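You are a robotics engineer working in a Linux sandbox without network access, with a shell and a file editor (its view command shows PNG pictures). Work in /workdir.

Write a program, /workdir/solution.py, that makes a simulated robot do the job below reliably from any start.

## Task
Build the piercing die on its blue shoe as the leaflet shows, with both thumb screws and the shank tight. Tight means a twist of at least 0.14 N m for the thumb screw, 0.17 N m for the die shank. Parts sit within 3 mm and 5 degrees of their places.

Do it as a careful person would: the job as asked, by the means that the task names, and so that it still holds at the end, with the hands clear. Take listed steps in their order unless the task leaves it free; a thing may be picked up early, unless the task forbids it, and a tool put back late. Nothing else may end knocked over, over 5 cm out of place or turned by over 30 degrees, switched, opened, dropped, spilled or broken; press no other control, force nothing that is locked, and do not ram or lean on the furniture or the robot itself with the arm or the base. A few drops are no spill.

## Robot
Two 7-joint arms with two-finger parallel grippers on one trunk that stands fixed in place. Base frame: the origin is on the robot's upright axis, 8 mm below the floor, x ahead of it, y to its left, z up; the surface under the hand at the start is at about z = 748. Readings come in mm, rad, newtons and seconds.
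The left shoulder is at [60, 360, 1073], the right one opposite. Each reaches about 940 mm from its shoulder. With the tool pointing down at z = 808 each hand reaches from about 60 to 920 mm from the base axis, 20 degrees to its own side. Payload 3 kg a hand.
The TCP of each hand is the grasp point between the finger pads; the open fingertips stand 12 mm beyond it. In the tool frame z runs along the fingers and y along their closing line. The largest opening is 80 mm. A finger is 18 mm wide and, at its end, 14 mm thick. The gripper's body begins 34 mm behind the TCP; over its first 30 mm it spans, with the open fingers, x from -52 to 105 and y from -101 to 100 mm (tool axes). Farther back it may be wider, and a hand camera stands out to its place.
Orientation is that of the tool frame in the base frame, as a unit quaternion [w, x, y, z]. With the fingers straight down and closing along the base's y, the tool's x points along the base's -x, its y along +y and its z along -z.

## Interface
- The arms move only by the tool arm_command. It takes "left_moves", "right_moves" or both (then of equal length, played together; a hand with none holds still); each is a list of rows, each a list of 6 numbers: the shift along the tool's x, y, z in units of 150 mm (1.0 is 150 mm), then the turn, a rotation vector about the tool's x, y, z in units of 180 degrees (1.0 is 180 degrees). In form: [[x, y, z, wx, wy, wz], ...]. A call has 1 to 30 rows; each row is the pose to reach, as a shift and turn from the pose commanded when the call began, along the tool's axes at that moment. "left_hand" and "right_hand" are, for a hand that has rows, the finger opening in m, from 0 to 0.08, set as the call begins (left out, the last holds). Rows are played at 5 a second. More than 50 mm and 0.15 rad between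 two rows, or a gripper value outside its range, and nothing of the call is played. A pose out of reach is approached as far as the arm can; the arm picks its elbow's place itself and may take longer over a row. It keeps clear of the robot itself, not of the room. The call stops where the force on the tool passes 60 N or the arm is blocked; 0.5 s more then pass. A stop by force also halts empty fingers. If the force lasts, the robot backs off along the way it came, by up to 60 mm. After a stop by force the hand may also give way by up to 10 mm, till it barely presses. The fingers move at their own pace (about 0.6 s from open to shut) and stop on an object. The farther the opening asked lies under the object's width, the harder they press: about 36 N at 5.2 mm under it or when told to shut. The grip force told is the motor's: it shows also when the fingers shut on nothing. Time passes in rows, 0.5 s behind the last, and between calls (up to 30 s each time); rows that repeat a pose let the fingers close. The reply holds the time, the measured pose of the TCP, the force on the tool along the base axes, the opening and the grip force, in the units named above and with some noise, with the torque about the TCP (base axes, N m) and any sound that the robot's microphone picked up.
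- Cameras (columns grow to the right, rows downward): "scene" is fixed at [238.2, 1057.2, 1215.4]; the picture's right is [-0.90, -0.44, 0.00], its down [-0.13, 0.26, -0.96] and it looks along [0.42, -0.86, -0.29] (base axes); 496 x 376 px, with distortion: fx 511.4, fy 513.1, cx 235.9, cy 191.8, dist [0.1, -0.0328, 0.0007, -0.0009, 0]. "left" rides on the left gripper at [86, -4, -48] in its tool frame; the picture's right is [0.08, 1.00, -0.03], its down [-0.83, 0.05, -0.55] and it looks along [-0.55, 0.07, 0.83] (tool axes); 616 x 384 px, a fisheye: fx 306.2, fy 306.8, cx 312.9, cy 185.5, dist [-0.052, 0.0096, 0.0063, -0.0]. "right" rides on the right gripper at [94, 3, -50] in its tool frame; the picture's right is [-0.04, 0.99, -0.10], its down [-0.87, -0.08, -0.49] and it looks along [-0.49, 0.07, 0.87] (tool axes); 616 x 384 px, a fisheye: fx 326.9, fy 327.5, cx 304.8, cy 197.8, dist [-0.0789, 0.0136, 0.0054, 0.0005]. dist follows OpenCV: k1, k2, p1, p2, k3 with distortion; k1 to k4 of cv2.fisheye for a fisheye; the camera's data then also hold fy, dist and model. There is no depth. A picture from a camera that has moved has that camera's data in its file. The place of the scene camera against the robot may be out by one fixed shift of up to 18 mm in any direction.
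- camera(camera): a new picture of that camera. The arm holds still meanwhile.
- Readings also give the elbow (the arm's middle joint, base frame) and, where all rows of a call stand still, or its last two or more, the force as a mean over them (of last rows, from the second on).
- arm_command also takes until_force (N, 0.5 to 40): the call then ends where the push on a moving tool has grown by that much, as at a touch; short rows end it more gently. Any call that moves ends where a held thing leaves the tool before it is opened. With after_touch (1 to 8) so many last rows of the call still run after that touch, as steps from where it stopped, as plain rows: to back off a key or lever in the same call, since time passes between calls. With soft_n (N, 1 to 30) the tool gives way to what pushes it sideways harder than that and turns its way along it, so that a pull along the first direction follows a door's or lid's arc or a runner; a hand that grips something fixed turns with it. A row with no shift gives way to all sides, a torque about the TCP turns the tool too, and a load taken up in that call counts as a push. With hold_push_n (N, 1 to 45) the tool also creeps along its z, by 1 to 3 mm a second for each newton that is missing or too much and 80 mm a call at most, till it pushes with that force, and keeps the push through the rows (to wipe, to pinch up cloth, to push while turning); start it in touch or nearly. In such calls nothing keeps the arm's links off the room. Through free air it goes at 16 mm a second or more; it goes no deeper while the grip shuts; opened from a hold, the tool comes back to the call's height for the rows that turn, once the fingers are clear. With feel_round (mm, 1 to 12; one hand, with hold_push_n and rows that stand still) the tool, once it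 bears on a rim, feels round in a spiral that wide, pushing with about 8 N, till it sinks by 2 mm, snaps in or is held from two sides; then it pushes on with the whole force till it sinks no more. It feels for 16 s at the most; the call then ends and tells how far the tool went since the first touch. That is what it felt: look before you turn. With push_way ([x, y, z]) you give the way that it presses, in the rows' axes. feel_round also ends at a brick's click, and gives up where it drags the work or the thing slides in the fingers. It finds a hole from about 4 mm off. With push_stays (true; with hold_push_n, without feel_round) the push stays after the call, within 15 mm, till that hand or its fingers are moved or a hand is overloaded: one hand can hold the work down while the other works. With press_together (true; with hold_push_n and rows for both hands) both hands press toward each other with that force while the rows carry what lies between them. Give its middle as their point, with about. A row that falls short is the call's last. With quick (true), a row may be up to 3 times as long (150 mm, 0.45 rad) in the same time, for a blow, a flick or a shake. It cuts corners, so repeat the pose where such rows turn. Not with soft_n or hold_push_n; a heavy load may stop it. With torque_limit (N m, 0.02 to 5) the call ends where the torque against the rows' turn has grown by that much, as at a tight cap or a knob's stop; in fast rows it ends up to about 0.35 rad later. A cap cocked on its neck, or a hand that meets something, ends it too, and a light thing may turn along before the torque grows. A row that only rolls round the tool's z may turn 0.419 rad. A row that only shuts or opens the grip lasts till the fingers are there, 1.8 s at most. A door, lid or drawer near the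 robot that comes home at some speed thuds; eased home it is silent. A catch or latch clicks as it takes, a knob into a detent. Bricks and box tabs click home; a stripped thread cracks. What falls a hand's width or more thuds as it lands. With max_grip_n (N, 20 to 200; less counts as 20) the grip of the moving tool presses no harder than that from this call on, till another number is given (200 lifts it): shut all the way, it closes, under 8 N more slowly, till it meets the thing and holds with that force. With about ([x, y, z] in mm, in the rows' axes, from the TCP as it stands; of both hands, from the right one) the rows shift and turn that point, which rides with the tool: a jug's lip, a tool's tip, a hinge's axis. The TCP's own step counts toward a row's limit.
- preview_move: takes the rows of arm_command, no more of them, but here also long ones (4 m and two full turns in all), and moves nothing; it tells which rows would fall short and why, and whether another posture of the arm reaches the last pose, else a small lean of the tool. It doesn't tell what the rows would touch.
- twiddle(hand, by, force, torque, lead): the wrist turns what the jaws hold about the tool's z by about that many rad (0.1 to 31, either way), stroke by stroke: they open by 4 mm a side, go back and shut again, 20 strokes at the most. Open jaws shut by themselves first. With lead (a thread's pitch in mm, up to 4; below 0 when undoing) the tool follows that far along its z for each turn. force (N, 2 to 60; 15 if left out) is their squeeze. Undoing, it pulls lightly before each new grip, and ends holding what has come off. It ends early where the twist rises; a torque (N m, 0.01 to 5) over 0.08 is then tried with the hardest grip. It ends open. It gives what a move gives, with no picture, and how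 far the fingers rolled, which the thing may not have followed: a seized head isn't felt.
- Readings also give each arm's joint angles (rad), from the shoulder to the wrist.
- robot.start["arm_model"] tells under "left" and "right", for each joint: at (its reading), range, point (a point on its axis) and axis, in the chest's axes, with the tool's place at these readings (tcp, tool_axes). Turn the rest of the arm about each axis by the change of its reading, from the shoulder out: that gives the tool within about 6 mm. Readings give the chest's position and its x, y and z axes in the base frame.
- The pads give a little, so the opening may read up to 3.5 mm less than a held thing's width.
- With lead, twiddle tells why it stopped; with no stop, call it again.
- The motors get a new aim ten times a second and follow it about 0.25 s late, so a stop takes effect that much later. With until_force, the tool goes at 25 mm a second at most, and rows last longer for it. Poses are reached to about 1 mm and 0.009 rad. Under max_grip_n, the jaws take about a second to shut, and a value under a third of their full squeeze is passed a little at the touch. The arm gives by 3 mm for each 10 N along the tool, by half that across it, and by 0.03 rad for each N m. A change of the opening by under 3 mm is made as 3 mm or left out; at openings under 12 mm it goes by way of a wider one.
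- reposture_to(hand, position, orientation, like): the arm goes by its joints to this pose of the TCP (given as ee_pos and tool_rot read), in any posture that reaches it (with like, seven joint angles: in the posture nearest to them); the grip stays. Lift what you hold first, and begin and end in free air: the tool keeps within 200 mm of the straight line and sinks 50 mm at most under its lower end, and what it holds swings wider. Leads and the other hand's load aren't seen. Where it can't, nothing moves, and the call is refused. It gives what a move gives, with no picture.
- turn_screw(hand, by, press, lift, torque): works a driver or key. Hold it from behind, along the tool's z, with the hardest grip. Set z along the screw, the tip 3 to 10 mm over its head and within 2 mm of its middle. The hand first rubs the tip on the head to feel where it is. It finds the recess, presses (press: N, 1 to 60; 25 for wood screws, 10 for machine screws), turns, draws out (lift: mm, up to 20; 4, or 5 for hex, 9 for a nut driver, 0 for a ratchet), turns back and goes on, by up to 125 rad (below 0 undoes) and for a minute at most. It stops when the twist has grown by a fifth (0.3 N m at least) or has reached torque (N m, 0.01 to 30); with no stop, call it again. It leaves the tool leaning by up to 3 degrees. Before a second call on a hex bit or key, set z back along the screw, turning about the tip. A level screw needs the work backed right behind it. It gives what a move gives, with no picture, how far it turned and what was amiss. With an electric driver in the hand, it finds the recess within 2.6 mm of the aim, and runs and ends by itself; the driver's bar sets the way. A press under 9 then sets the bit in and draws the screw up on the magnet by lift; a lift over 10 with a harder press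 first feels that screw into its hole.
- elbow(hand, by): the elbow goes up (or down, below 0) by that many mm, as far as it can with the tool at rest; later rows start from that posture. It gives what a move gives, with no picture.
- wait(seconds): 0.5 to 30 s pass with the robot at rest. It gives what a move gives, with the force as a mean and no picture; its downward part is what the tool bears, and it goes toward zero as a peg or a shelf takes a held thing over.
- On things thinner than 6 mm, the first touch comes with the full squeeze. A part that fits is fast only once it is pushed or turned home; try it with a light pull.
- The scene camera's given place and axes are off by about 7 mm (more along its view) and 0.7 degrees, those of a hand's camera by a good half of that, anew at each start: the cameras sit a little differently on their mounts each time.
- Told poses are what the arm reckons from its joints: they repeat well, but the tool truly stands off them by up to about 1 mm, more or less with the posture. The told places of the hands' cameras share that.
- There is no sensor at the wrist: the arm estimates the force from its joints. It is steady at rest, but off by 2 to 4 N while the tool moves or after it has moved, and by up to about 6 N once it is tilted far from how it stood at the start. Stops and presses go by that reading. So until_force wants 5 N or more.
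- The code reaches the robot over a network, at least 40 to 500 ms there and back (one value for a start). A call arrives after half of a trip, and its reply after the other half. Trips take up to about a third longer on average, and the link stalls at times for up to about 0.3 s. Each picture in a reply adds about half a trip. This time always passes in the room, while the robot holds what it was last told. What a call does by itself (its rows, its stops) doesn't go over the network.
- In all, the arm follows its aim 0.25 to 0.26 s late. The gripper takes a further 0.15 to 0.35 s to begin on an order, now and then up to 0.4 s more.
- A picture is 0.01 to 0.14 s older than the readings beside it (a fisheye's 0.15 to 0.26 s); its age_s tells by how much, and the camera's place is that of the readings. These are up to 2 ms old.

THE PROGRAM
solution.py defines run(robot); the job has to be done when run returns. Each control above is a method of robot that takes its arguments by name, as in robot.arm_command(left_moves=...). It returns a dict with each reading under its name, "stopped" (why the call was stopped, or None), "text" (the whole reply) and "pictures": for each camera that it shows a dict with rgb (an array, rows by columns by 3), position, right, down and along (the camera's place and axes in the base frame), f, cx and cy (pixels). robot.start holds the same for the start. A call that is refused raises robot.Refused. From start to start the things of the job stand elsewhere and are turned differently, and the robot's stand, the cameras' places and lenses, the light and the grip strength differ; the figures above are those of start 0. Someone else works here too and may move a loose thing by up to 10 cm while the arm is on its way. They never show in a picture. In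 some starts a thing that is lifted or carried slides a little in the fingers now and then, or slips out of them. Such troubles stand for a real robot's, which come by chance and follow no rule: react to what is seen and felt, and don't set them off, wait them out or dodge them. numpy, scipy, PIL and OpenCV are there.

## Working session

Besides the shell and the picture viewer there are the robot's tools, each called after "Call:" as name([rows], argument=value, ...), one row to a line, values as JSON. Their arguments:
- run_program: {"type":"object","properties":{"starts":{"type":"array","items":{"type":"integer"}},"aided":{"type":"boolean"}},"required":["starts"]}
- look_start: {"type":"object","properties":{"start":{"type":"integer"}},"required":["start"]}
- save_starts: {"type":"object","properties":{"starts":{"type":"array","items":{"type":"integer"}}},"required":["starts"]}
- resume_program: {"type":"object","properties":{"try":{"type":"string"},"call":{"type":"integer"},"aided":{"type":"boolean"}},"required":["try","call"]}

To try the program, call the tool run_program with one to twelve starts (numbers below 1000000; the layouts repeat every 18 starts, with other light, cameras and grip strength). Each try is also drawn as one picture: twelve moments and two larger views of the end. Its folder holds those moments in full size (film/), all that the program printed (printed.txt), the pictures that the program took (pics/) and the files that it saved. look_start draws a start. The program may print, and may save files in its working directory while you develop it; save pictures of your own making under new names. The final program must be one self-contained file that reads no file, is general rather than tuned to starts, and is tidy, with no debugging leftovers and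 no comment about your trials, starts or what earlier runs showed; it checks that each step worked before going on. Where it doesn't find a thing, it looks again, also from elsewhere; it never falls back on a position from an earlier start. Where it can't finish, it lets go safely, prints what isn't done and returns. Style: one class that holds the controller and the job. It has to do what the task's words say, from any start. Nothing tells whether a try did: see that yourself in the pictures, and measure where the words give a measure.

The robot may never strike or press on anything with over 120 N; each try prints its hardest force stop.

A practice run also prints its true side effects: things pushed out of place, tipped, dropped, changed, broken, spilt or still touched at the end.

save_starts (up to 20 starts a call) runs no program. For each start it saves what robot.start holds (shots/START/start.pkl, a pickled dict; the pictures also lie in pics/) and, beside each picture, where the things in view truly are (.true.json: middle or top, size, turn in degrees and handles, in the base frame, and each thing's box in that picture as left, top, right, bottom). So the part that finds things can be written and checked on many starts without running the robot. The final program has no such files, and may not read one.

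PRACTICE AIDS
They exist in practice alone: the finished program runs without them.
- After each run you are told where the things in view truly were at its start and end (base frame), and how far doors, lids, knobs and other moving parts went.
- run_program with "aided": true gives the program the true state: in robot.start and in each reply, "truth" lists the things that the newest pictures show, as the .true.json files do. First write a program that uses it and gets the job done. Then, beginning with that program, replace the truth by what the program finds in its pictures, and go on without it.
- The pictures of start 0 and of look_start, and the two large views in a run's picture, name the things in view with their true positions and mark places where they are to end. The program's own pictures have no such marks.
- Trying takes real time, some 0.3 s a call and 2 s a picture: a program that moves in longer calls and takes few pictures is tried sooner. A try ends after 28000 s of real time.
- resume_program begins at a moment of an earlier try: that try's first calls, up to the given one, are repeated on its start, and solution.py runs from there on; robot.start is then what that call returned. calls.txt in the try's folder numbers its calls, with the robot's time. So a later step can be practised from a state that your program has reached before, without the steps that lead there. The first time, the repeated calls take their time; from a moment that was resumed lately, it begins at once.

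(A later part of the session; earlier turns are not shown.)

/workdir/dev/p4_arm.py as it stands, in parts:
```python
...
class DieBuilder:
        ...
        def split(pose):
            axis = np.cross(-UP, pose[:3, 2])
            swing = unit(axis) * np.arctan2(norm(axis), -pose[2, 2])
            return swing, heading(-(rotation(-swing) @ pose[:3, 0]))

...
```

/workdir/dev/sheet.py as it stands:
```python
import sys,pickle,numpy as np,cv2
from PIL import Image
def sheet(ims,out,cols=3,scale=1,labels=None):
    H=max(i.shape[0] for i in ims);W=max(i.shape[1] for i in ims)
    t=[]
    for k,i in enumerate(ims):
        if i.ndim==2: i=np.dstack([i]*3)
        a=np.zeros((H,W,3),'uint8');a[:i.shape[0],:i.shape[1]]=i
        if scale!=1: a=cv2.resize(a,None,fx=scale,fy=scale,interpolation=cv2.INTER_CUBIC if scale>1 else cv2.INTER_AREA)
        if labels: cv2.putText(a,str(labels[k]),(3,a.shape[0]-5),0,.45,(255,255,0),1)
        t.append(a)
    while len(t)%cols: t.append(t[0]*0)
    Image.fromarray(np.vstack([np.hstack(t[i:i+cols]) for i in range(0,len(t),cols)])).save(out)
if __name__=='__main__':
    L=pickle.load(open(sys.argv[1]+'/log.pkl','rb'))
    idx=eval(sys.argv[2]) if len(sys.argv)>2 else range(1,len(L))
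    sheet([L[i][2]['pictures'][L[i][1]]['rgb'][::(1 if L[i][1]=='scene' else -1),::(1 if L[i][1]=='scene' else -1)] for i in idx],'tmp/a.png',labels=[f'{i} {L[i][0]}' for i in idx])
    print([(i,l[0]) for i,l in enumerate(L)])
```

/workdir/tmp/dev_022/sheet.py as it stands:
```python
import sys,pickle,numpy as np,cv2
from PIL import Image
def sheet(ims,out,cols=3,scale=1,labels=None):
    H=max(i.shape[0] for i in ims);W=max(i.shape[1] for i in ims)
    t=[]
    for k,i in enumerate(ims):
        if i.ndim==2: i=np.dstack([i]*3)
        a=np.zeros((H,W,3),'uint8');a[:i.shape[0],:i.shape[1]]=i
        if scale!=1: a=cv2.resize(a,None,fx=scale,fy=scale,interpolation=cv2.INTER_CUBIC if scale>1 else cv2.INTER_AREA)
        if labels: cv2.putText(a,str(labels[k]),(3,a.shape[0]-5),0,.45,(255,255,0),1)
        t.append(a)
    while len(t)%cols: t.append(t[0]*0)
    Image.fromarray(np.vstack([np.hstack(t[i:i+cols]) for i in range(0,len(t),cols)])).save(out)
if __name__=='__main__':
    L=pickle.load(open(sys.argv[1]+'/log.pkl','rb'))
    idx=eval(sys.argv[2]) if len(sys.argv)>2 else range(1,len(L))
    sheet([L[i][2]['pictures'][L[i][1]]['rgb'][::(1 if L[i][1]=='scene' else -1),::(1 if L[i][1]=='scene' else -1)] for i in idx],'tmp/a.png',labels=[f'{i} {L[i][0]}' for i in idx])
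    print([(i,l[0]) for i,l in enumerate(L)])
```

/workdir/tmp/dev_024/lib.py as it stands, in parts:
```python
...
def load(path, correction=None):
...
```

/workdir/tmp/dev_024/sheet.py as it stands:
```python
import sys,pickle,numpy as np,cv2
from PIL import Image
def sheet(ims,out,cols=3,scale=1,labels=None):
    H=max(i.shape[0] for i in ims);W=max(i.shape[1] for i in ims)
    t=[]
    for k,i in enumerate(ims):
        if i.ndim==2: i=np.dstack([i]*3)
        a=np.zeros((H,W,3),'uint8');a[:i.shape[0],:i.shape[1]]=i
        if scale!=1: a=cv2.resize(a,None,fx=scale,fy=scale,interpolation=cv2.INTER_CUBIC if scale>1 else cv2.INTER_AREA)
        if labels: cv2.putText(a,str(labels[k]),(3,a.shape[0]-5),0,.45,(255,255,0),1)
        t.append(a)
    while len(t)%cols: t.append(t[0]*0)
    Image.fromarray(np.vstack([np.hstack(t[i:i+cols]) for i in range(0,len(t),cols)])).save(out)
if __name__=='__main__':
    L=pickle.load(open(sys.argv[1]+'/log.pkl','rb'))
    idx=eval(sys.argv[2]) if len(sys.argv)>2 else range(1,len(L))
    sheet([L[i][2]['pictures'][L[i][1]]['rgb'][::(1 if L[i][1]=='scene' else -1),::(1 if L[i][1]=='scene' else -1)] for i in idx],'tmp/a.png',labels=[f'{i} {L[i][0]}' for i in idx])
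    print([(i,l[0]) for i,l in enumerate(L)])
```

```bash
cd /workdir && sed -n '241,248p' runs/025_start244/trace.txt | cut -c1-330; W=150 ./lgr 025_start244 238 250; grep -h -A6 "rub right\|rub left" runs/025_start23[47]/log.txt | grep -v "slab\|push" | cut -c1-110 | sed 's/  */ /g' | head -36; cat > tmp/t27.py <<'EOF'
exec(open('/workdir/dev/lib.py').read())
for d in sys.argv[1:]:
    out=[]
    for f in sorted(glob.glob(d+'/v/*.pkl')):
        v,st,T=pickle.load(open(f,'rb'))
        if sum(s.part is not None for s in st['seats'])<17 or not T: continue
        posts=[t['tilt'] for t in T if t['name']=='guide post']
        if posts: out.append(f"{v['n']}:{''.join(map(str,posts))}")
    print(d[-3:],*out)
    for l in open(d+'/log.txt').readlines()[-60:]:
        if any(w in l for w in ('touch shank','wrung','felt [',' tw ','shove r','shove l','SEATED')): print(' '.join(l.split()[0:1]+l.split()[3:6]),end='; ')
    print()
EOF
python tmp/t27.py runs/024_start233 runs/025_start2{34,39,44,46,47}
```

```text
241 preview_move {'right_moves': 11}  every row is in reach
242 arm_command {'right_moves': 14} t430.7 [690.9, -40.6, 811.0] F[-2.8, -1.3, 2.6] M[0.09, -0.16, -0.24] gap 79.8 0.1 q7 -0.878 
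243 arm_command {'right_moves': 1, 'right_hand': 0.05325208483301391} t431.9 [690.9, -40.7, 811.0] F[-2.7, -1.4, 2.6] M[0.09, -0.15, -0.23] gap 53.8 0.1 q7 -0.878 
244 arm_command {'right_moves': 13, 'until_force': 7} t434.9 [691.6, -41.4, 782.5] F[-0.1, -2.0, 3.3] M[0.0, 0.15, -0.26] gap 53.8 0.1 q7 -0.89 stopped in row 13 (right hand): the force on the tool passed its limit at 60 N (the readings are from after the stop); the commanded pose is now the measured one
245 arm_command {'right_moves': 4} t436.4 [692.0, -41.0, 821.8] F[-0.7, -3.3, 1.9] M[0.21, 0.09, -0.25] gap 53.8 0.1 q7 -0.86 
246 arm_command {'right_moves': 1, 'right_hand': 0.08} t437.6 [692.0, -41.0, 821.8] F[-0.8, -3.3, 1.9] M[0.21, 0.09, -0.25] gap 79.8 0.1 q7 -0.862 
247 preview_move {'right_moves': 13}  every row is in reach
248 arm_command {'right_moves': 16} t442.1 [670.4, -80.4, 851.9] F[3.0, 2.5, -1.9] M[-0.22, 0.3, -0.21] gap 79.8 0.0 q7 -0.424 
[240 t427] slab shoe 0.98 [ 637.34 -128.26 768.5 ] [2.17 0.12 0.15] -31.53
[240 t427] located shoe [0.17 0.12 0.03] -0.02
[240 t427] push shove (0, array([12.21, -9.45, -0. ]))
[240 t427] shove right 0 [12.21 -9.45 -0. ] [688.54 -44.84 776.49] [ 0.3 0.49 -0.82] [-0.43 -0.7 -0.57]
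[204 t396 r405] rub right [831.12 -2.65 794.13] [ 0.37 0.21 -0.91] [-90. -0.03 0. ]
[209 t408 r413] bear 8.200 [-1.2 -1.5 11.9] [830.9 -2.4 786.3]
[210 t410 r414] bear 3.680 [-5. -3.1 17.6] [830.9 -2.4 786.3]
[211 t411 r414] bear 0.000 [-5.1 -3. 17.8] [830.9 -2.4 786.3]
[212 t416 r419] rubbed [ 2.5 1.1 -0.5]
[220 t428 r428] located shoe [-6.04 -1.06 -0.07] 0.365
--
[220 t428 r428] rub right [825.49 -5.26 794.06] [ 0.42 -0. -0.91] [-90. 0.68 0. ]
[225 t437 r433] bear 8.293 [-5.1 -3.1 12. ] [825.4 -5.1 786.3]
[226 t438 r434] bear 3.587 [-8.3 -5. 18.1] [825.4 -5.1 786.3]
[227 t439 r435] bear 0.000 [-8.3 -5.1 18.1] [825.4 -5.1 786.3]
[228 t445 r439] rubbed [ 3.3 -2. 9.5]
[236 t454 r447] located shoe [-11.76 0.59 -0.19] 0.474
--
[200 t358 r404] rub right [ 797.77 -155.78 793.05] [ 0. 0. -1.] [-86.74 24.02 0. ]
[205 t367 r410] bear 8.293 [-3.6 -0.7 12.6] [ 798.5 -155.3 785.2]
[206 t368 r411] bear 3.587 [-6.5 -1.8 20. ] [ 798.7 -155.2 785.2]
[207 t369 r412] bear 0.000 [-6.4 -1.5 19.7] [ 798.7 -155.2 785.2]
[208 t374 r416] rubbed [ 4.2 -4.5 17.4]
[216 t384 r424] located shoe [-4.82 1.93 -0.1 ] -0.524
233 893:10 906:10 909:10 912:10 927:10 930:10 933:10 936:10 939:10 947:10 953:00 956:00 959:00 968:11 971:02 974:10 979:10 982:10 983:10 987:10 990:10 1001:10 1004:10 1015:10 1018:10 1030:22 1033:22 1044:22 1047:22
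[949 touch shank left; [953 SEATED shank 0.833; [968 tw {'by': 31,; [971 tw {'by': 31,; [974 tw {'by': 0.5,; [983 SEATED shank 0.855; [990 shove right 1; [1004 shove right 1; [1018 shove left 0; [1033 shove left 1; 
234 1127:00 1134:00 1137:00 1140:00 1143:00 1146:00 1154:00 1161:00 1164:00 1167:00 1175:00 1178:10 1181:10 1186:10 1189:10 1190:10 1195:10 1198:10 1209:10 1212:10 1225:22 1228:22 1240:22 1243:22
[1127 SEATED top plate; [1157 touch shank left; [1161 SEATED shank 0.710; [1175 tw {'by': 31,; [1178 tw {'by': 31,; [1181 tw {'by': 0.5,; [1190 SEATED shank 0.855; [1198 shove right 1; [1212 shove left 0; [1228 shove left 1; 
239 924:00 929:00 932:00 936:00 939:00 942:00 950:00 956:10 959:10 962:10 972:00 975:02 978:02 984:02 987:02 988:02 993:02 996:02 1007:02 1010:02 1022:02 1025:02 1036:02 1039:02
[924 SEATED top plate; [952 touch shank left; [956 SEATED shank 0.683; [972 tw {'by': 31,; [975 tw {'by': 31,; [978 tw {'by': 0.5,; [988 SEATED shank 0.783; [996 shove right 0; [1010 shove right 1; [1025 shove right 1; 
244 978:01 981:01 984:01 987:01 1002:01 1005:01 1008:01 1011:01 1014:01 1022:01 1028:01 1031:01 1034:01 1041:02 1044:10 1047:11 1052:11 1055:11 1056:11 1059:11 1062:11 1073:01 1076:01 1087:01 1090:01 1101:22 1104:22 1115:12 1118:12
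[1024 touch shank left; [1028 SEATED shank 0.677; [1041 tw {'by': 31,; [1044 tw {'by': 31,; [1047 tw {'by': 0.5,; [1056 SEATED shank 0.901; [1062 shove right 0; [1076 shove right 1; [1090 shove right 0; [1104 shove right 1; 
246 888:00 893:00 896:00 899:00 902:00 905:00 914:00 920:00 923:00 926:00 934:11 937:10 940:00 945:00 948:00 949:00 954:00 957:00 968:00 971:00 982:21 985:21 996:21 999:21 1002:21 1005:21
[888 SEATED top plate; [916 touch shank left; [920 SEATED shank 0.706; [934 tw {'by': 31,; [937 tw {'by': 31,; [940 tw {'by': 0.5,; [949 SEATED shank 0.725; [957 shove right 1; [971 shove right 0; [985 shove right 1; 
247 954:01 957:01 960:01 963:01 977:01 980:01 983:01 986:01 989:01 997:01 1004:11 1007:11 1010:11 1017:01 1020:11 1023:01 1028:01 1031:01 1032:01 1035:01 1038:01 1049:01 1052:01 1064:01 1067:01 1070:01 1073:01 1084:00 1087:00 1090:00 1093:00 1104:12 1107:12
[1000 touch shank left; [1004 SEATED shank 0.844; [1017 tw {'by': 31,; [1020 tw {'by': 31,; [1023 tw {'by': 0.5,; [1032 SEATED shank 0.812; [1038 shove right 0; [1052 shove right 1; [1073 shove right 1; [1093 shove right 0; 
```

```bash
cd /workdir && for d in runs/024_start2{20,22,23,33} runs/025*; do echo $d; sed -n '/CHECKPOINT shank/,$p' $d/log.txt | grep "shove [rl]\|shoved\|located shoe\|rub [rl]" | sed 's/ t[0-9]* r[0-9]*\]/]/; s/  */ /g; s/\(\.[0-9]\)[0-9]*/\1/g' | grep -A2 "shove [a-z]* 0" | tr '\n' ' ' | sed 's/\[[0-9]*\] shove /\n  shove /g' | cut -c1-190; echo; done
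```

```text
runs/024_start220

  shove left 0 [ 69.6 144.1 0. ] [664.6 99.6 768.8] [ 0.2 -0.3 -0.8] [-0.4 0.7 -0.4] [951] shoved [-2.6 6.5 -1.4] [960] located shoe [ 35.7 -55.5 0.5] -0.7 

runs/024_start222

  shove right 0 [-28.2 36.0 -0. ] [762.0 -21.8 767.4] [ 0.0 0.5 -0.8] [-0.0 -0.8 -0.5 ] [924] shoved [-0.3 -4.5 -1.8] [933] located shoe [ 1.7 27.9 -0.1] 0.3 

runs/024_start223

  shove right 0 [101.7 118.2 0. ] [589.4 53.5 749.8] [ 0.4 -0.5 -0.7] [ 0.4 -0.5 0.7] [1101] shoved [-12.9 6.9 0.7] [1110] located shoe [ 44.5 -42.8 0.1] 1.4 
  shove right 0 [ 42.8 113.8 -0. ] [632.0 8.7 750.0] [ 0.5 -0.5 -0.7] [ 0.5 -0.5 0.7] [1115] shoved [-13. 5.1 0.8] [1124] located shoe [ 26.4 -26.7 -0. ] 0.1 

runs/024_start233

  shove left 0 [18.1 37.4 -0. ] [749.4 33.8 858.9] [ 0. 0. -1.] [-0.2 0.9 0. ] [1024] shoved [-4.1 14.8 4.5] [1033] located shoe [ 2.4 -3.1 -0.2] -1.1 

runs/025_start234

  shove left 0 [32.3 70.3 -0. ] [727.3 89.2 863.1] [ 0. 0. -1.] [-0.2 0.9 0. ] [1219] shoved [-7.1 17.8 3.9] [1228] located shoe [ 10.1 -18.2 0.0] -0.0 

runs/025_start237

  shove left 0 [ 54.1 113.6 0. ] [677.0 -0.3 768.0] [ 0.0 -0.7 -0.7] [ 0.0 -0.7 0.7] [1107] shoved [ 1.3 11.2 1.3] [1116] located shoe [ 0. -48.0 0.0] -0.7 

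runs/025_start239

  shove right 0 [-46.3 136.8 -0. ] [ 662.8 -107.3 762.5] [ 0.1 0.4 -0.8] [-0.3 -0.8 -0.5 ] [1001] shoved [-3.9 -8.3 0.5] [1010] located shoe [17.2 41.9 -0.1] 0.5 

runs/025_start242

  shove right 0 [-120.8 32.5 0. ] [662.7 -77.2 763.6] [ 0.2 0.4 -0.8] [-0.4 -0.7 -0.5 ] [999] shoved [-15.4 -24.7 1.3] [1008] located shoe [32.8 48.6 -0.0] -0.3 
  shove right 0 [-62.4 29.3 0. ] [695.0 -28.2 763.5] [ 0.2 0.4 -0.8] [-0.4 -0.7 -0.5 ] [1013] shoved [-15.6 -23.2 1.2] [1022] located shoe [27.2 46.4 0.2 ] 0.2 

runs/025_start243

  shove right 0 [-28.5 27.2 -0. ] [ 744.4 -107.7 764.7] [ 0.0 0.5 -0.8] [-0.1 -0.8 -0.5 ] [937] shoved [ -1.3 -17.4 1.2] [946] located shoe [ 0.9 20.8 -0.1] 0.4 

runs/025_start244

  shove right 0 [-56.0 120.8 0. ] [ 574.4 -226.9 767.7] [ 0.2 0.3 -0.8] [-0.4 -0.7 -0.4] [1067] shoved [-3.2 -8.4 0.5] [1076] located shoe [24.4 47.6 0.0] 8.0 -- 
  shove right 0 [30.9 58.4 -0. ] [733.9 -26.9 859.2] [ 0. 0. -1.] [-0.2 -0.9 0. ] [1095] shoved [ 2.4 11.1 1.3] [1104] located shoe [ -0.0 -25.8 -0.2] -0.7 

runs/025_start245

  shove right 0 [-39.1 96.1 -0. ] [662.2 -84.1 765.5] [ 0.2 0.4 -0.8] [-0.4 -0.7 -0.5 ] [1023] shoved [-6.3 -8.6 -0.1] [1032] located shoe [21.3 30.4 -0.2] -0.0 

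runs/025_start246

  shove right 0 [34.0 56.0 -0. ] [731.7 -72.9 850.5] [ 0. 0. -1.] [-0.4 -0.9 0. ] [976] shoved [ 4.5 10.5 1.3] [985] located shoe [ -6.8 -28.4 -0.3] -0.8 

runs/025_start247

  shove right 0 [-82. 151.8 -0. ] [ 549.2 -215.9 769.2] [ 0.2 0.3 -0.8] [-0.5 -0.6 -0.4] [1043] shoved [-7.2 -7.9 -2.5] [1052] located shoe [36.8 50.5 -0.0] 9.3 -- 
  shove right 0 [36.5 21.0 -0. ] [784.3 -48.1 858.6] [ 0.0 0.0 -1. ] [-0.1 -0.9 -0.0] [1098] shoved [-1.3 9.4 -1.7] [1107] located shoe [ -1.4 -32.6 -0.6] -1.7 
```

```bash
cd /workdir && W=150 ./lgr 025_start234 90 125 "found\|slab"; sed -n '100,112p' runs/025_start234/trace.txt | cut -c1-200;  W=150 ./lgr 025_start234 835 900 "slab\|confirm"; W=190 ./lgr 025_start245 505 565 "slab\|confirm"
```

```text
[93 t181] confirm spring 0.72 [0.76 0.69] [633.02 19.79 808.03] [ 0.05 0.13 -0.33]
[93 t181] plan spring right 0.46 [-0. 0. -7.5] [ 0. 0. -1.] [ 0. 0. -1.]
[96 t185] confirm spring 0.69 [0.8 0.69 0.61] [632.97 19.79 807.72] [-0.05 -0. -0.31]
[101 t192] grip 25.30 26.03 [-0.59 0. -6.92] [-0.5 1.6 0.5]
[105 t201] FAILURE the spring does not come to rest on the bench
[109 t209] set down spring [635. -1.7 809.89] [ 0.94 1.08 -3.27]
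[112 t214] site shoe [-140. 0. 0.] 13.89 [688.67 -4.25 771.32]
[118 t224] confirm spring 0.76 [0.75 0.76] [634.39 -2.1 808.36] [ 0.03 0.07 -0.4 ]
[118 t224] plan spring right 0.46 [ 0. 0. -7.5] [ 0. 0. -1.] [ 0. 0. -1.]
[121 t227] confirm spring 0.71 [0.79 0.71 0.63] [634.39 -2.11 807.93] [ 0. -0. -0.43]
[125 t234] grip 25.30 26.03 [ 0.06 0. -7.33] [ 0.4 -0.7 2.6]
100 arm_command {'right_moves': 2, 'until_force': 10} t191.0 [632.9, 19.2, 800.8] F[-0.3, 0.5, -0.1] M[-0.08, 0.05, 0.11] gap 35.8 0.0 q7 -0.817 
101 arm_command {'right_moves': 1, 'right_hand': 0.0} t192.1 [633.0, 19.4, 800.4] F[-0.5, 1.6, 0.5] M[-0.2, 0.04, 0.02] gap 25.3 33.1 q7 -0.817 
102 arm_command {'right_moves': 6} t194.0 [633.3, 19.7, 835.2] F[0.8, 0.1, -0.2] M[0.09, 0.1, 0.1] gap 25.3 33.3 q7 -0.813 
103 preview_move {'right_moves': 7}  every row is in reach
104 arm_command {'right_moves': 13} t197.5 [619.7, 161.8, 828.2] F[0.2, 0.6, 0.1] M[-0.23, -0.11, -0.03] gap 25.3 33.2 q7 -0.799 
105 arm_command {'right_moves': 12, 'until_force': 7} t200.6 [620.2, 162.5, 799.7] F[0.9, -0.1, 5.5] M[0.03, 0.02, -0.08] gap 25.3 33.8 q7 -0.796 
106 arm_command {'right_moves': 4} t202.1 [619.6, 161.8, 835.2] F[0.7, 0.4, -0.2] M[-0.28, -0.04, 0.03] gap 25.3 32.9 q7 -0.799 
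107 preview_move {'right_moves': 7}  every row is in reach
108 arm_command {'right_moves': 14} t205.9 [634.7, -1.6, 828.0] F[-0.5, -0.1, -0.1] M[-0.04, -0.21, 0.08] gap 25.3 33.0 q7 -0.85 
109 arm_command {'right_moves': 12, 'until_force': 7} t209.1 [635.8, -1.2, 799.7] F[-1.1, -0.1, 0.3] M[-0.03, -0.17, -0.13] gap 25.3 32.6 q7 -0.848 stopped in row 12 (right hand): the force on the too
110 arm_command {'right_moves': 1, 'right_hand': 0.03403524589529271} t210.4 [634.8, -1.5, 799.4] F[-0.5, 0.1, 0.6] M[-0.07, -0.11, -0.13] gap 34.2 0.1 q7 -0.846 
111 arm_command {'right_moves': 4} t211.9 [635.4, -1.7, 840.1] F[0.1, 0.5, -0.8] M[0.03, 0.14, -0.07] gap 34.2 0.0 q7 -0.845 
112 arm_command {'right_moves': 1, 'right_hand': 0.08} t213.6 [635.4, -1.6, 839.8] F[0.1, 0.4, -0.8] M[0.04, 0.15, -0.08] gap 80.0 0.1 q7 -0.845 
[836 t1689] grip 25.60 26.03 [-0.67 0. -4.38] [-0.3 0. 0.3]
[840 t1694] in hand spring 0.36 0.66 [-1.23 0.18 0.15] -3.27
[847 t1704] touch spring left 92.40 of 94.49 [ 0.54 0.71 92.41] [ 0.3 -0.1 0.7]
[848 t1708] wrung 12 [ 0.56 1.12 92.23] [ 0.8 0.4 11.5]
[849 t1725] felt [ 0.05 2.7 92.21] [ 0.2 -1.2 7.3]
[850 t1729] wrung 20 [ 0.78 3.65 91.95] [ 1.9 -0.3 19.9]
[851 t1746] felt [ 2.25 1.3 92.11] [-0.2 1.1 7.2]
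[852 t1749] wrung 30 [-7.24 -4.86 9.61] [8.1 2.9 2. ]
[862 t1761] SEATED spring 0.39 12.64 9.61 []
[862 t1761] FAILURE the spring is not in its seat
[505 t893] SEATED screw 0.84 4.75 4.61 []
[519 t977] tw {'by': 31, 'force': 20, 'torque': 0.1} [-0.25 -0.59 0.52] None 18.15 7 [('strip', [723.0, 2.0], (-16.2), 57.0)]
[522 t1038] tw {'by': 31, 'force': 20, 'torque': 0.1} [-0.55 -0.49 1.22] the twist at the wrist rose to the torque asked for 11.27 6 [('strip', [723.0, 2.0], (-16.2), 57.0)]
[525 t1052] tw {'by': 0.5, 'force': 60, 'torque': (0.23)} [-1.25 0.31 5.42] the twist at the wrist rose to the torque asked for 0.03 2 [('strip', [722.0, 2.0], (-16.2), 57.0)]
[534 t1062] SEATED screw 0.77 4.32 0 []
[534 t1062] FAILURE the screw is tight but stands 4 mm proud
[552 t1095] tw {'by': 31, 'force': 20, 'torque': 0.1} [-0.31 -0.1 5.11] the twist at the wrist rose to the torque asked for 0.03 2 [('strip', [722.0, 2.0], (-15.5), 57.0)]
[555 t1108] tw {'by': 0.5, 'force': 60, 'torque': (0.23)} [-0.21 -0.1 5.21] the twist at the wrist rose to the torque asked for 0.03 2 [('strip', [722.0, 2.0], (-15.5), 57.0)]
[564 t1118] SEATED screw 0.84 0.93 0 []
[564 t1118] CHECKPOINT screw
[564 t1118] relay? screw None ((7.39), (2.11))
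```

```bash
cd /workdir && ls && ls dev && wc -l dev/p*.py && cat build.sh
```

```text
__pycache__
build.sh
dev
hard
lg
lgr
pics
runs
shots
solution.py
start0
tmp
base.py
ctl.py
debug.py
lib.py
p1_geometry.py
p2_vision.py
p3_fit.py
p4_arm.py
p5_look.py
p6_survey.py
p7_grip.py
p8_room.py
p9_job.py
sheet.py
t_close.py
t_job.py
t_post.py
t_slip.py
t_survey.py
t_tw.py
   186 dev/p1_geometry.py
   242 dev/p2_vision.py
   274 dev/p3_fit.py
   360 dev/p4_arm.py
    82 dev/p5_look.py
   292 dev/p6_survey.py
   160 dev/p7_grip.py
   248 dev/p8_room.py
   273 dev/p9_job.py
  2117 total
#!/bin/sh
# usage: build.sh test_file [run_dir call]
cd /workdir && cat dev/p[1-9]*.py dev/debug.py dev/$1 > solution.py
if [ -n "$2" ]; then python -c "
import base64,zlib,sys
print('RESUME =',base64.b64encode(zlib.compress(open('runs/$2/c/%04d.pkl'%$3,'rb').read())))" >> solution.py; fi
python -m py_compile solution.py && wc -l solution.py
```

```bash
cd /workdir && cat dev/p8*.py
```

```text
    # ------------------------------------------------------------------------ making room

    def free_spots(self, part, keep_clear=(), tilts=None):
        """Places on the bench that have room for a part: the two handiest for each way it can rest."""
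        shape, here, middle = SHAPES[part.kind], part.pose[:3, 3], self.shoe.pose[1, 3]
        grid = lattice(span(440, 830, 15), span(min(here[1], middle - 400), max(here[1], middle + 420), 15), [self.level])
        obstacles = np.array([*self.obstacles([part]), *keep_clear])
        to_tall = plan_distance(grid, obstacles[obstacles[:, 6] > self.level + 45]).min(1)
        strains = {hand: np.minimum(self.strain(hand, frame(DOWN, grid)), 3) for hand in HANDS}
        handy = strains[self.nearer_hand(here)] + norm(grid - here) / 400 - ramp(to_tall, 40, 140)
        spots, body = [], np.vstack(solids(part.kind, self.scale))[::3]
        if not shape.round:
            body = np.vstack([body, np.unique(body * (1, 0, 0), axis=0)])
        for tilt in tilts or steady_tilts(part.kind):
            for yaw in np.radians(range(0, 360, 45) if tilt else [0] if shape.round else range(0, 180, 45)):
                room = np.min([np.minimum(plan_distance(grid + point, obstacles).min(1), self.inland(grid + point) - 15)
                               for point in placed(resting_pose(part.kind, tilt, self.scale, 0, 0, 0, yaw), body)], 0)
                costs = np.where(room > 12, handy + 2 * (1 - ramp(room, 12, 50)), np.inf)
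                for i in {costs.argmin(), (costs + sum(strains.values())).argmin()} if room.max() > 12 else ():
                    spots.append(Record(pose=resting_pose(part.kind, tilt, self.scale, *grid[i], yaw), floor=self.level))
        return spots

    def stopover(self, part, goal, keep_clear=()):
        """The best place to put a part down on its way to a goal, with the plan that takes it there."""
        best = None
        for spot in self.free_spots(part, keep_clear):
            there = self.plan(part, part, spot)
            onward = there and self.plan(part, spot, goal or spot)
            if onward and (best is None or there.cost + onward.cost < best.cost):
                best = Record(spot=spot, plan=there, cost=there.cost + onward.cost, onward=onward.cost)
        return best

    def set_down(self, hand, spot):
        part = self.held[hand]
        self.carry_over(hand, spot, 25)
        if not self.lower(hand, 33):
            raise Failure(f'the {part.kind} does not come to rest on the bench')
        part.pose, part.floor, part.ground = spot.pose, self.level, []
        self.note('set down', part.kind, spot.pose[:3, 3], placed(self.tool(hand), part.grip[:3, 3]) - spot.pose[:3, 3])
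        self.release(hand)

    def put_aside(self, hand):
        """Puts down what a hand holds, in any way that its grip allows."""
        part = self.held[hand]
        spots = self.free_spots(part) + self.free_spots(part, tilts=[0])
        for spot in spots + [Record(pose=spot.pose, floor=spot.floor - 10) for spot in spots]:
            with suppress(Failure):
                if self.held[hand] is not None:
                    self.set_down(hand, spot)
        if self.held[hand] is not None:
            raise Failure(f'there is no place to put the {part.kind} down')

    def relay(self, part, stopover):
        self.pick(part, stopover.spot, stopover.plan)
        self.set_down(stopover.plan.hand, stopover.spot)

    def locate(self, hand, slab):
        """Finds a slab on the bench anew, near where it was, keeping the hand above all that it carries."""
        top = max(thing.pose[2, 3] for thing in self.joined(slab))
        for heights in ((150, 185, 220, 250), (250, 290)):
            if self.recognise(slab, self.stereo(hand, self.landmarks(slab), heights, above=top + 15)):
                return
        raise Failure(f'the {slab.kind} is not found')

    def recognise(self, slab, views):
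        old = slab.pose
        for pose in self.likely_poses(slab, views):
            self.carry_along(slab, pose)
            if self.measure_slab(slab, views, (7, 4, 2, 1, 0.5)):
                self.note('located', slab.kind, slab.pose[:3, 3] - old[:3, 3], np.degrees(wrap(heading(slab.pose[:3, 0]) - heading(old[:3, 0]))))
                return True
        return False

    def joined(self, slab):
        """A slab and all that moves with it."""
        die = [self.shoe, *(seat.part for seat in self.seats if seat.part)]
        rack = [self.block, *(part for part in self.loose_parts() if part.pose is not None and self.in_rack(part))]
        return next(group for group in (die, rack, [slab]) if any(slab is thing for thing in group))

    def carry_along(self, slab, pose):
        motion = pose @ np.linalg.inv(slab.pose)
        for thing in self.joined(slab):
            thing.pose, thing.missed = motion @ thing.pose, False

    def touch_pose(self, slab, hands=HANDS):
        """The hand, pose and opening with which the fingertips stand just over a slab's top."""
        length, width = SHAPES[slab.kind].size[:2] * self.scale
        gap = max(width - 40, 0)
        options = lattice(np.linspace(-0.5, 0.5, 5) * (length - width), np.radians(np.arange(0, 360, 10)),
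                          np.radians(np.arange(-50, 51, 5)))
        rots = np.array([attitude(yaw, lean) for _, yaw, lean in options])
        tips = np.c_[-9 * np.sign(rots[:, 2, 0].round(6)), np.zeros(len(rots)), np.full(len(rots), FINGERTIP)]
        tools = frame(rots, placed(slab.pose, options * (1, 0, 0) + 8 * UP) - np.einsum('nij,nj->ni', rots, tips))
        return *self.choose_pose(hands, tools, gap, np.abs(options) @ (0.012, 0, 1.5)), gap

    def rub(self, slab, way):
        """Draws a slab along way, in its own axes, with the fingertips pressed on its top."""
        step = slab.pose[:3, :3] @ unit(way) * min(norm(way) + 5, 90)
        hand, tool, gap = self.touch_pose(slab)
        self.note('rub', hand, tool[:3, 3], tool[:3, 2], step)
        self.reach(hand, shifted(tool, 12 * UP))
        self.set_gap(hand, gap)
        self.lower(hand, 25)
        self.bear_down(hand, 36 if slab is self.shoe else 24)
        self.shift(hand, step, step=4)
        self.note('rubbed', self.force(hand))
        self.withdraw(hand)
        return hand, step

    def outline(self, slab):
        return placed(slab.pose, rim(*SHAPES[slab.kind].size[:2] * self.scale / 2, 15))

    def shove(self, slab, axis, way, turn, by):
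        """Moves a slab about along way, in its own axes, and turns it a little, by pushing a side of the slab by."""
        half = SHAPES[by.kind].size[:2] * self.scale / 2
        normal = np.sign(way[axis]) * np.eye(3)[axis]
        askew = np.clip(way * (normal == 0) / abs(way[axis]), -SHOVE_SKEW, SHOVE_SKEW)
        ahead, step = (slab.pose[:3, :3] @ v for v in (normal, min(abs(way[axis]) + 2, 70) * (normal + askew)))
        fixtures = [row for thing in (self.block, self.leaflet) for row in prisms(thing.kind, thing.pose, self.scale)]
        if plan_distance(self.outline(slab) + step, fixtures).min() < 6:
            raise Failure(f'the way of the {slab.kind} is barred')
        leans = np.radians(np.arange(-55, 46, 2.5))
        edge = placed(by.pose, -(half[axis] + 2) * normal)
        contacts = edge - 7 * UP + 7 * np.outer(np.tan(np.minimum(leans, 0)), ahead)
        tools = frame(np.array([attitude(heading(ahead), lean) for lean in leans]), contacts) @ frame(pos=(9, 0, -FINGERTIP))
        tools, gap = np.vstack([tools, tools @ frame(spin(np.pi))]), np.clip(2 * half[1 - axis] - 42, 0, 80)
        hand, tool = self.choose_pose(HANDS, tools, gap, np.tile(np.abs(leans), 2), step, [by])
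        self.note('shove', hand, axis, way, tool[:3, 3], tool[:3, 2], tool[:3, 0])
        self.reach(hand, shifted(tool, 35 * UP - 5 * ahead))
        self.set_gap(hand, gap)
        if not self.lower(hand, 35):
            end = frame(spin(np.clip(turn, -norm(step) / 400, norm(step) / 400)), edge + step) @ shifted(tool, -edge)
            self.move(hand, shifted(tool, 2 * ahead), shifted(end, 2 * ahead), step=4, until_force=40)
            self.note('shoved', self.force(hand))
            self.shift(hand, -10 * ahead)
        self.withdraw(hand)
        return hand, step

    def drag(self, slab, target, tolerance, rubbing):
        """Slides a slab to a target pose: by its top while that holds, else by pushing its sides."""
        hand, expected = self.nearer_hand(slab.pose[:3, 3]), 0
        tops = [(0, seat.part) for seat in self.seats if seat.kind == 'top plate' and seat.part and slab is self.shoe]
        sides = [(0, slab), *tops, (1, slab)]
        for _ in range(14):
            before = slab.pose[:3, 3]
            self.locate(hand, slab)
            rubbing = rubbing and norm(slab.pose[:3, 3] - before) >= 0.5 * expected
            left = np.linalg.inv(slab.pose) @ target
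            way, turn = left[:3, 3] * (1, 1, 0), heading(left[:3, 0])
            needed = np.abs(way[:2]) > (8 + SHOVE_SKEW * abs(way[1]), 8)
            ways = [partial(self.shove, slab, axis, way, turn, by) for axis, by in sides if needed[axis]]
            ways.insert(0 if rubbing else len(ways), partial(self.rub, slab, way))
            for push in ways if norm(way) > tolerance else ():
                with suppress(Failure):
                    self.note('push', push.func.__name__, push.args[1:3])
                    hand, step = push()
                    expected = norm(step)
                    break
            else:
                break
        self.note('SLID', slab.kind, way, np.degrees(turn))
        if norm(way) > tolerance + 20:
            raise Failure(f'the {slab.kind} does not slide to its place')

    def remoteness(self, points):
        """For each hand, a cost of working at points; it grows with the lean that they call for."""
        distance = np.array([norm(points[..., :2] - self.shoulder[hand][:2]) for hand in HANDS])
        return (np.maximum(distance - 755, 0) / 35) ** 2

    def slide(self, slab, shifts, costs, surcharge=lambda i: 0):
        """Slides a slab by the best one of some shifts, after clearing its way of loose parts."""
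        outline = self.outline(slab)
        swept = [outline + share * shifts[:, None] for share in np.linspace(0.1, 1, 10)]

        def comes_near(thing, margin):
            rows = prisms(thing.kind, thing.pose, self.scale)[:4]
            nearest = np.min([plan_distance(stage, rows).min((1, 2)) for stage in swept], 0)
            return nearest < min(margin, plan_distance(outline, rows).min() - 3)

        costs = costs + norm(shifts) / 40 + 100 * (self.inland(swept[-1]).min(1) < min(30, self.inland(outline).min()))
        costs += 100 * sum(comes_near(thing, 35) for thing in (self.shoe, self.block, self.leaflet) if thing is not slab)
        crossed = [(part, comes_near(part, 18)) for part in self.loose_parts() if part is not slab]
        best, cost = self.cheapest(costs + 2.5 * sum(near for _, near in crossed), surcharge)
        if best is None:
            raise Failure(f'there is no way to slide the {slab.kind}')
        self.note('site', slab.kind, shifts[best], cost, slab.pose[:3, 3] + shifts[best])
        lane = [row[:5] + (20, row[6]) for share in np.linspace(0, 1, 6)
                for row in prisms(slab.kind, shifted(slab.pose, share * shifts[best]), self.scale)]
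        self.clear_away([part for part, near in crossed if near[best]], lane)
        if norm(shifts[best]) > 12:
            self.drag(slab, shifted(slab.pose, shifts[best]), 12, True)

    def clear_away(self, parts, area):
        for part in sorted(parts, key=lambda part: -part.pose[2, 3]):
            stopover = self.stopover(part, None, area)
            if stopover is None:
                self.free_up(part)
                raise Failure(f'the {part.kind} is still in the way')
            self.relay(part, stopover)

    def free_up(self, part):
        """Makes room for gripping a part: a slab is slid, and the neighbours of a round part are put aside."""
        if not SHAPES[part.kind].round:
            shifts = lattice(np.arange(-260, 61, 20), np.arange(-200, 201, 20))

            def grip_cost(i):
                spot = Record(pose=shifted(part.pose, shifts[i]), floor=self.level)
                plan = self.plan(part, spot, spot)
                return plan.cost - 1 if plan else np.inf

            remote = self.remoteness(part.pose[:3, 3] + shifts).min(0)
            return self.slide(part, shifts, np.where(norm(shifts) > 25, remote, np.inf), grip_cost)
        others = [other for other in self.loose_parts() if other is not part]
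        plan = self.plan(part, part, part, without=others)
        if plan is None:
            raise Failure(f'no hand gets at the {part.kind}')
        body = hand_points(plan.opening)
        self.clear_away([other for other in others if other.pose[2, 3] > part.pose[2, 3] and self.clearance(
            plan.hand, plan.pick, body, np.array(prisms(other.kind, other.pose, self.scale))) < 8],
                        [(*part.pose[:2, 3], 0, 0, 0, 170, self.level)])

    def bring_shoe_near(self):
        """Slides the shoe to where the hands get each part to its seat with the least ado."""
        shifts = lattice(np.arange(-240, 41, 10), np.arange(-200, 201, 10))
        sideways, forward, _ = np.abs(shifts @ self.shoe.pose[:3, :3]).T
        costs = 4 * ramp(sideways - SHOVE_SKEW * forward, 15, 45)
        for part in self.loose_parts():
            places = [(*seat.place, 0) for seat in self.seats if seat.kind == part.kind]
            seats = placed(self.shoe.pose, np.array(places) * self.scale) + shifts[:, None]
            at_seats, at_part = self.remoteness(seats), self.remoteness(part.pose[:3, 3])
            at_part = np.where(at_part > 7, 100, at_part)[:, None] * (at_part > at_part.min())[:, None]
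            direct = (at_seats.max(2) * (1 if SHAPES[part.kind].round else 3) + at_part).min(0)
            costs += np.minimum(direct, 15 if self.in_rack(part) else 4)
            costs += 100 * (at_seats.min(0).max(1) > 0.6) * (part.kind not in ('post', 'spring'))
            if part.kind == 'screw':
                for post in self.loose_parts('post'):
                    costs += 10 * (1 - ramp(norm((seats - post.pose[:3, 3])[..., :2]).min(1), 120, 140))
        self.slide(self.shoe, shifts, costs)

    def fetch_from_behind(self):
        """Brings forward the parts that the arms would hardly get at once the die has grown."""
        def hampered(part):
            now, later = (self.plan(part, part, part, without=self.loose_parts('post'), also=rows) for rows in ((), die))
            return later is None or later.cost > max(now.cost + 0.1, 3.5)

        die = prisms('top plate', shifted(self.shoe.pose, 115 * UP), self.scale)
        self.clear_away([part for part in self.loose_parts() if not self.in_rack(part) and hampered(part)], die)
```

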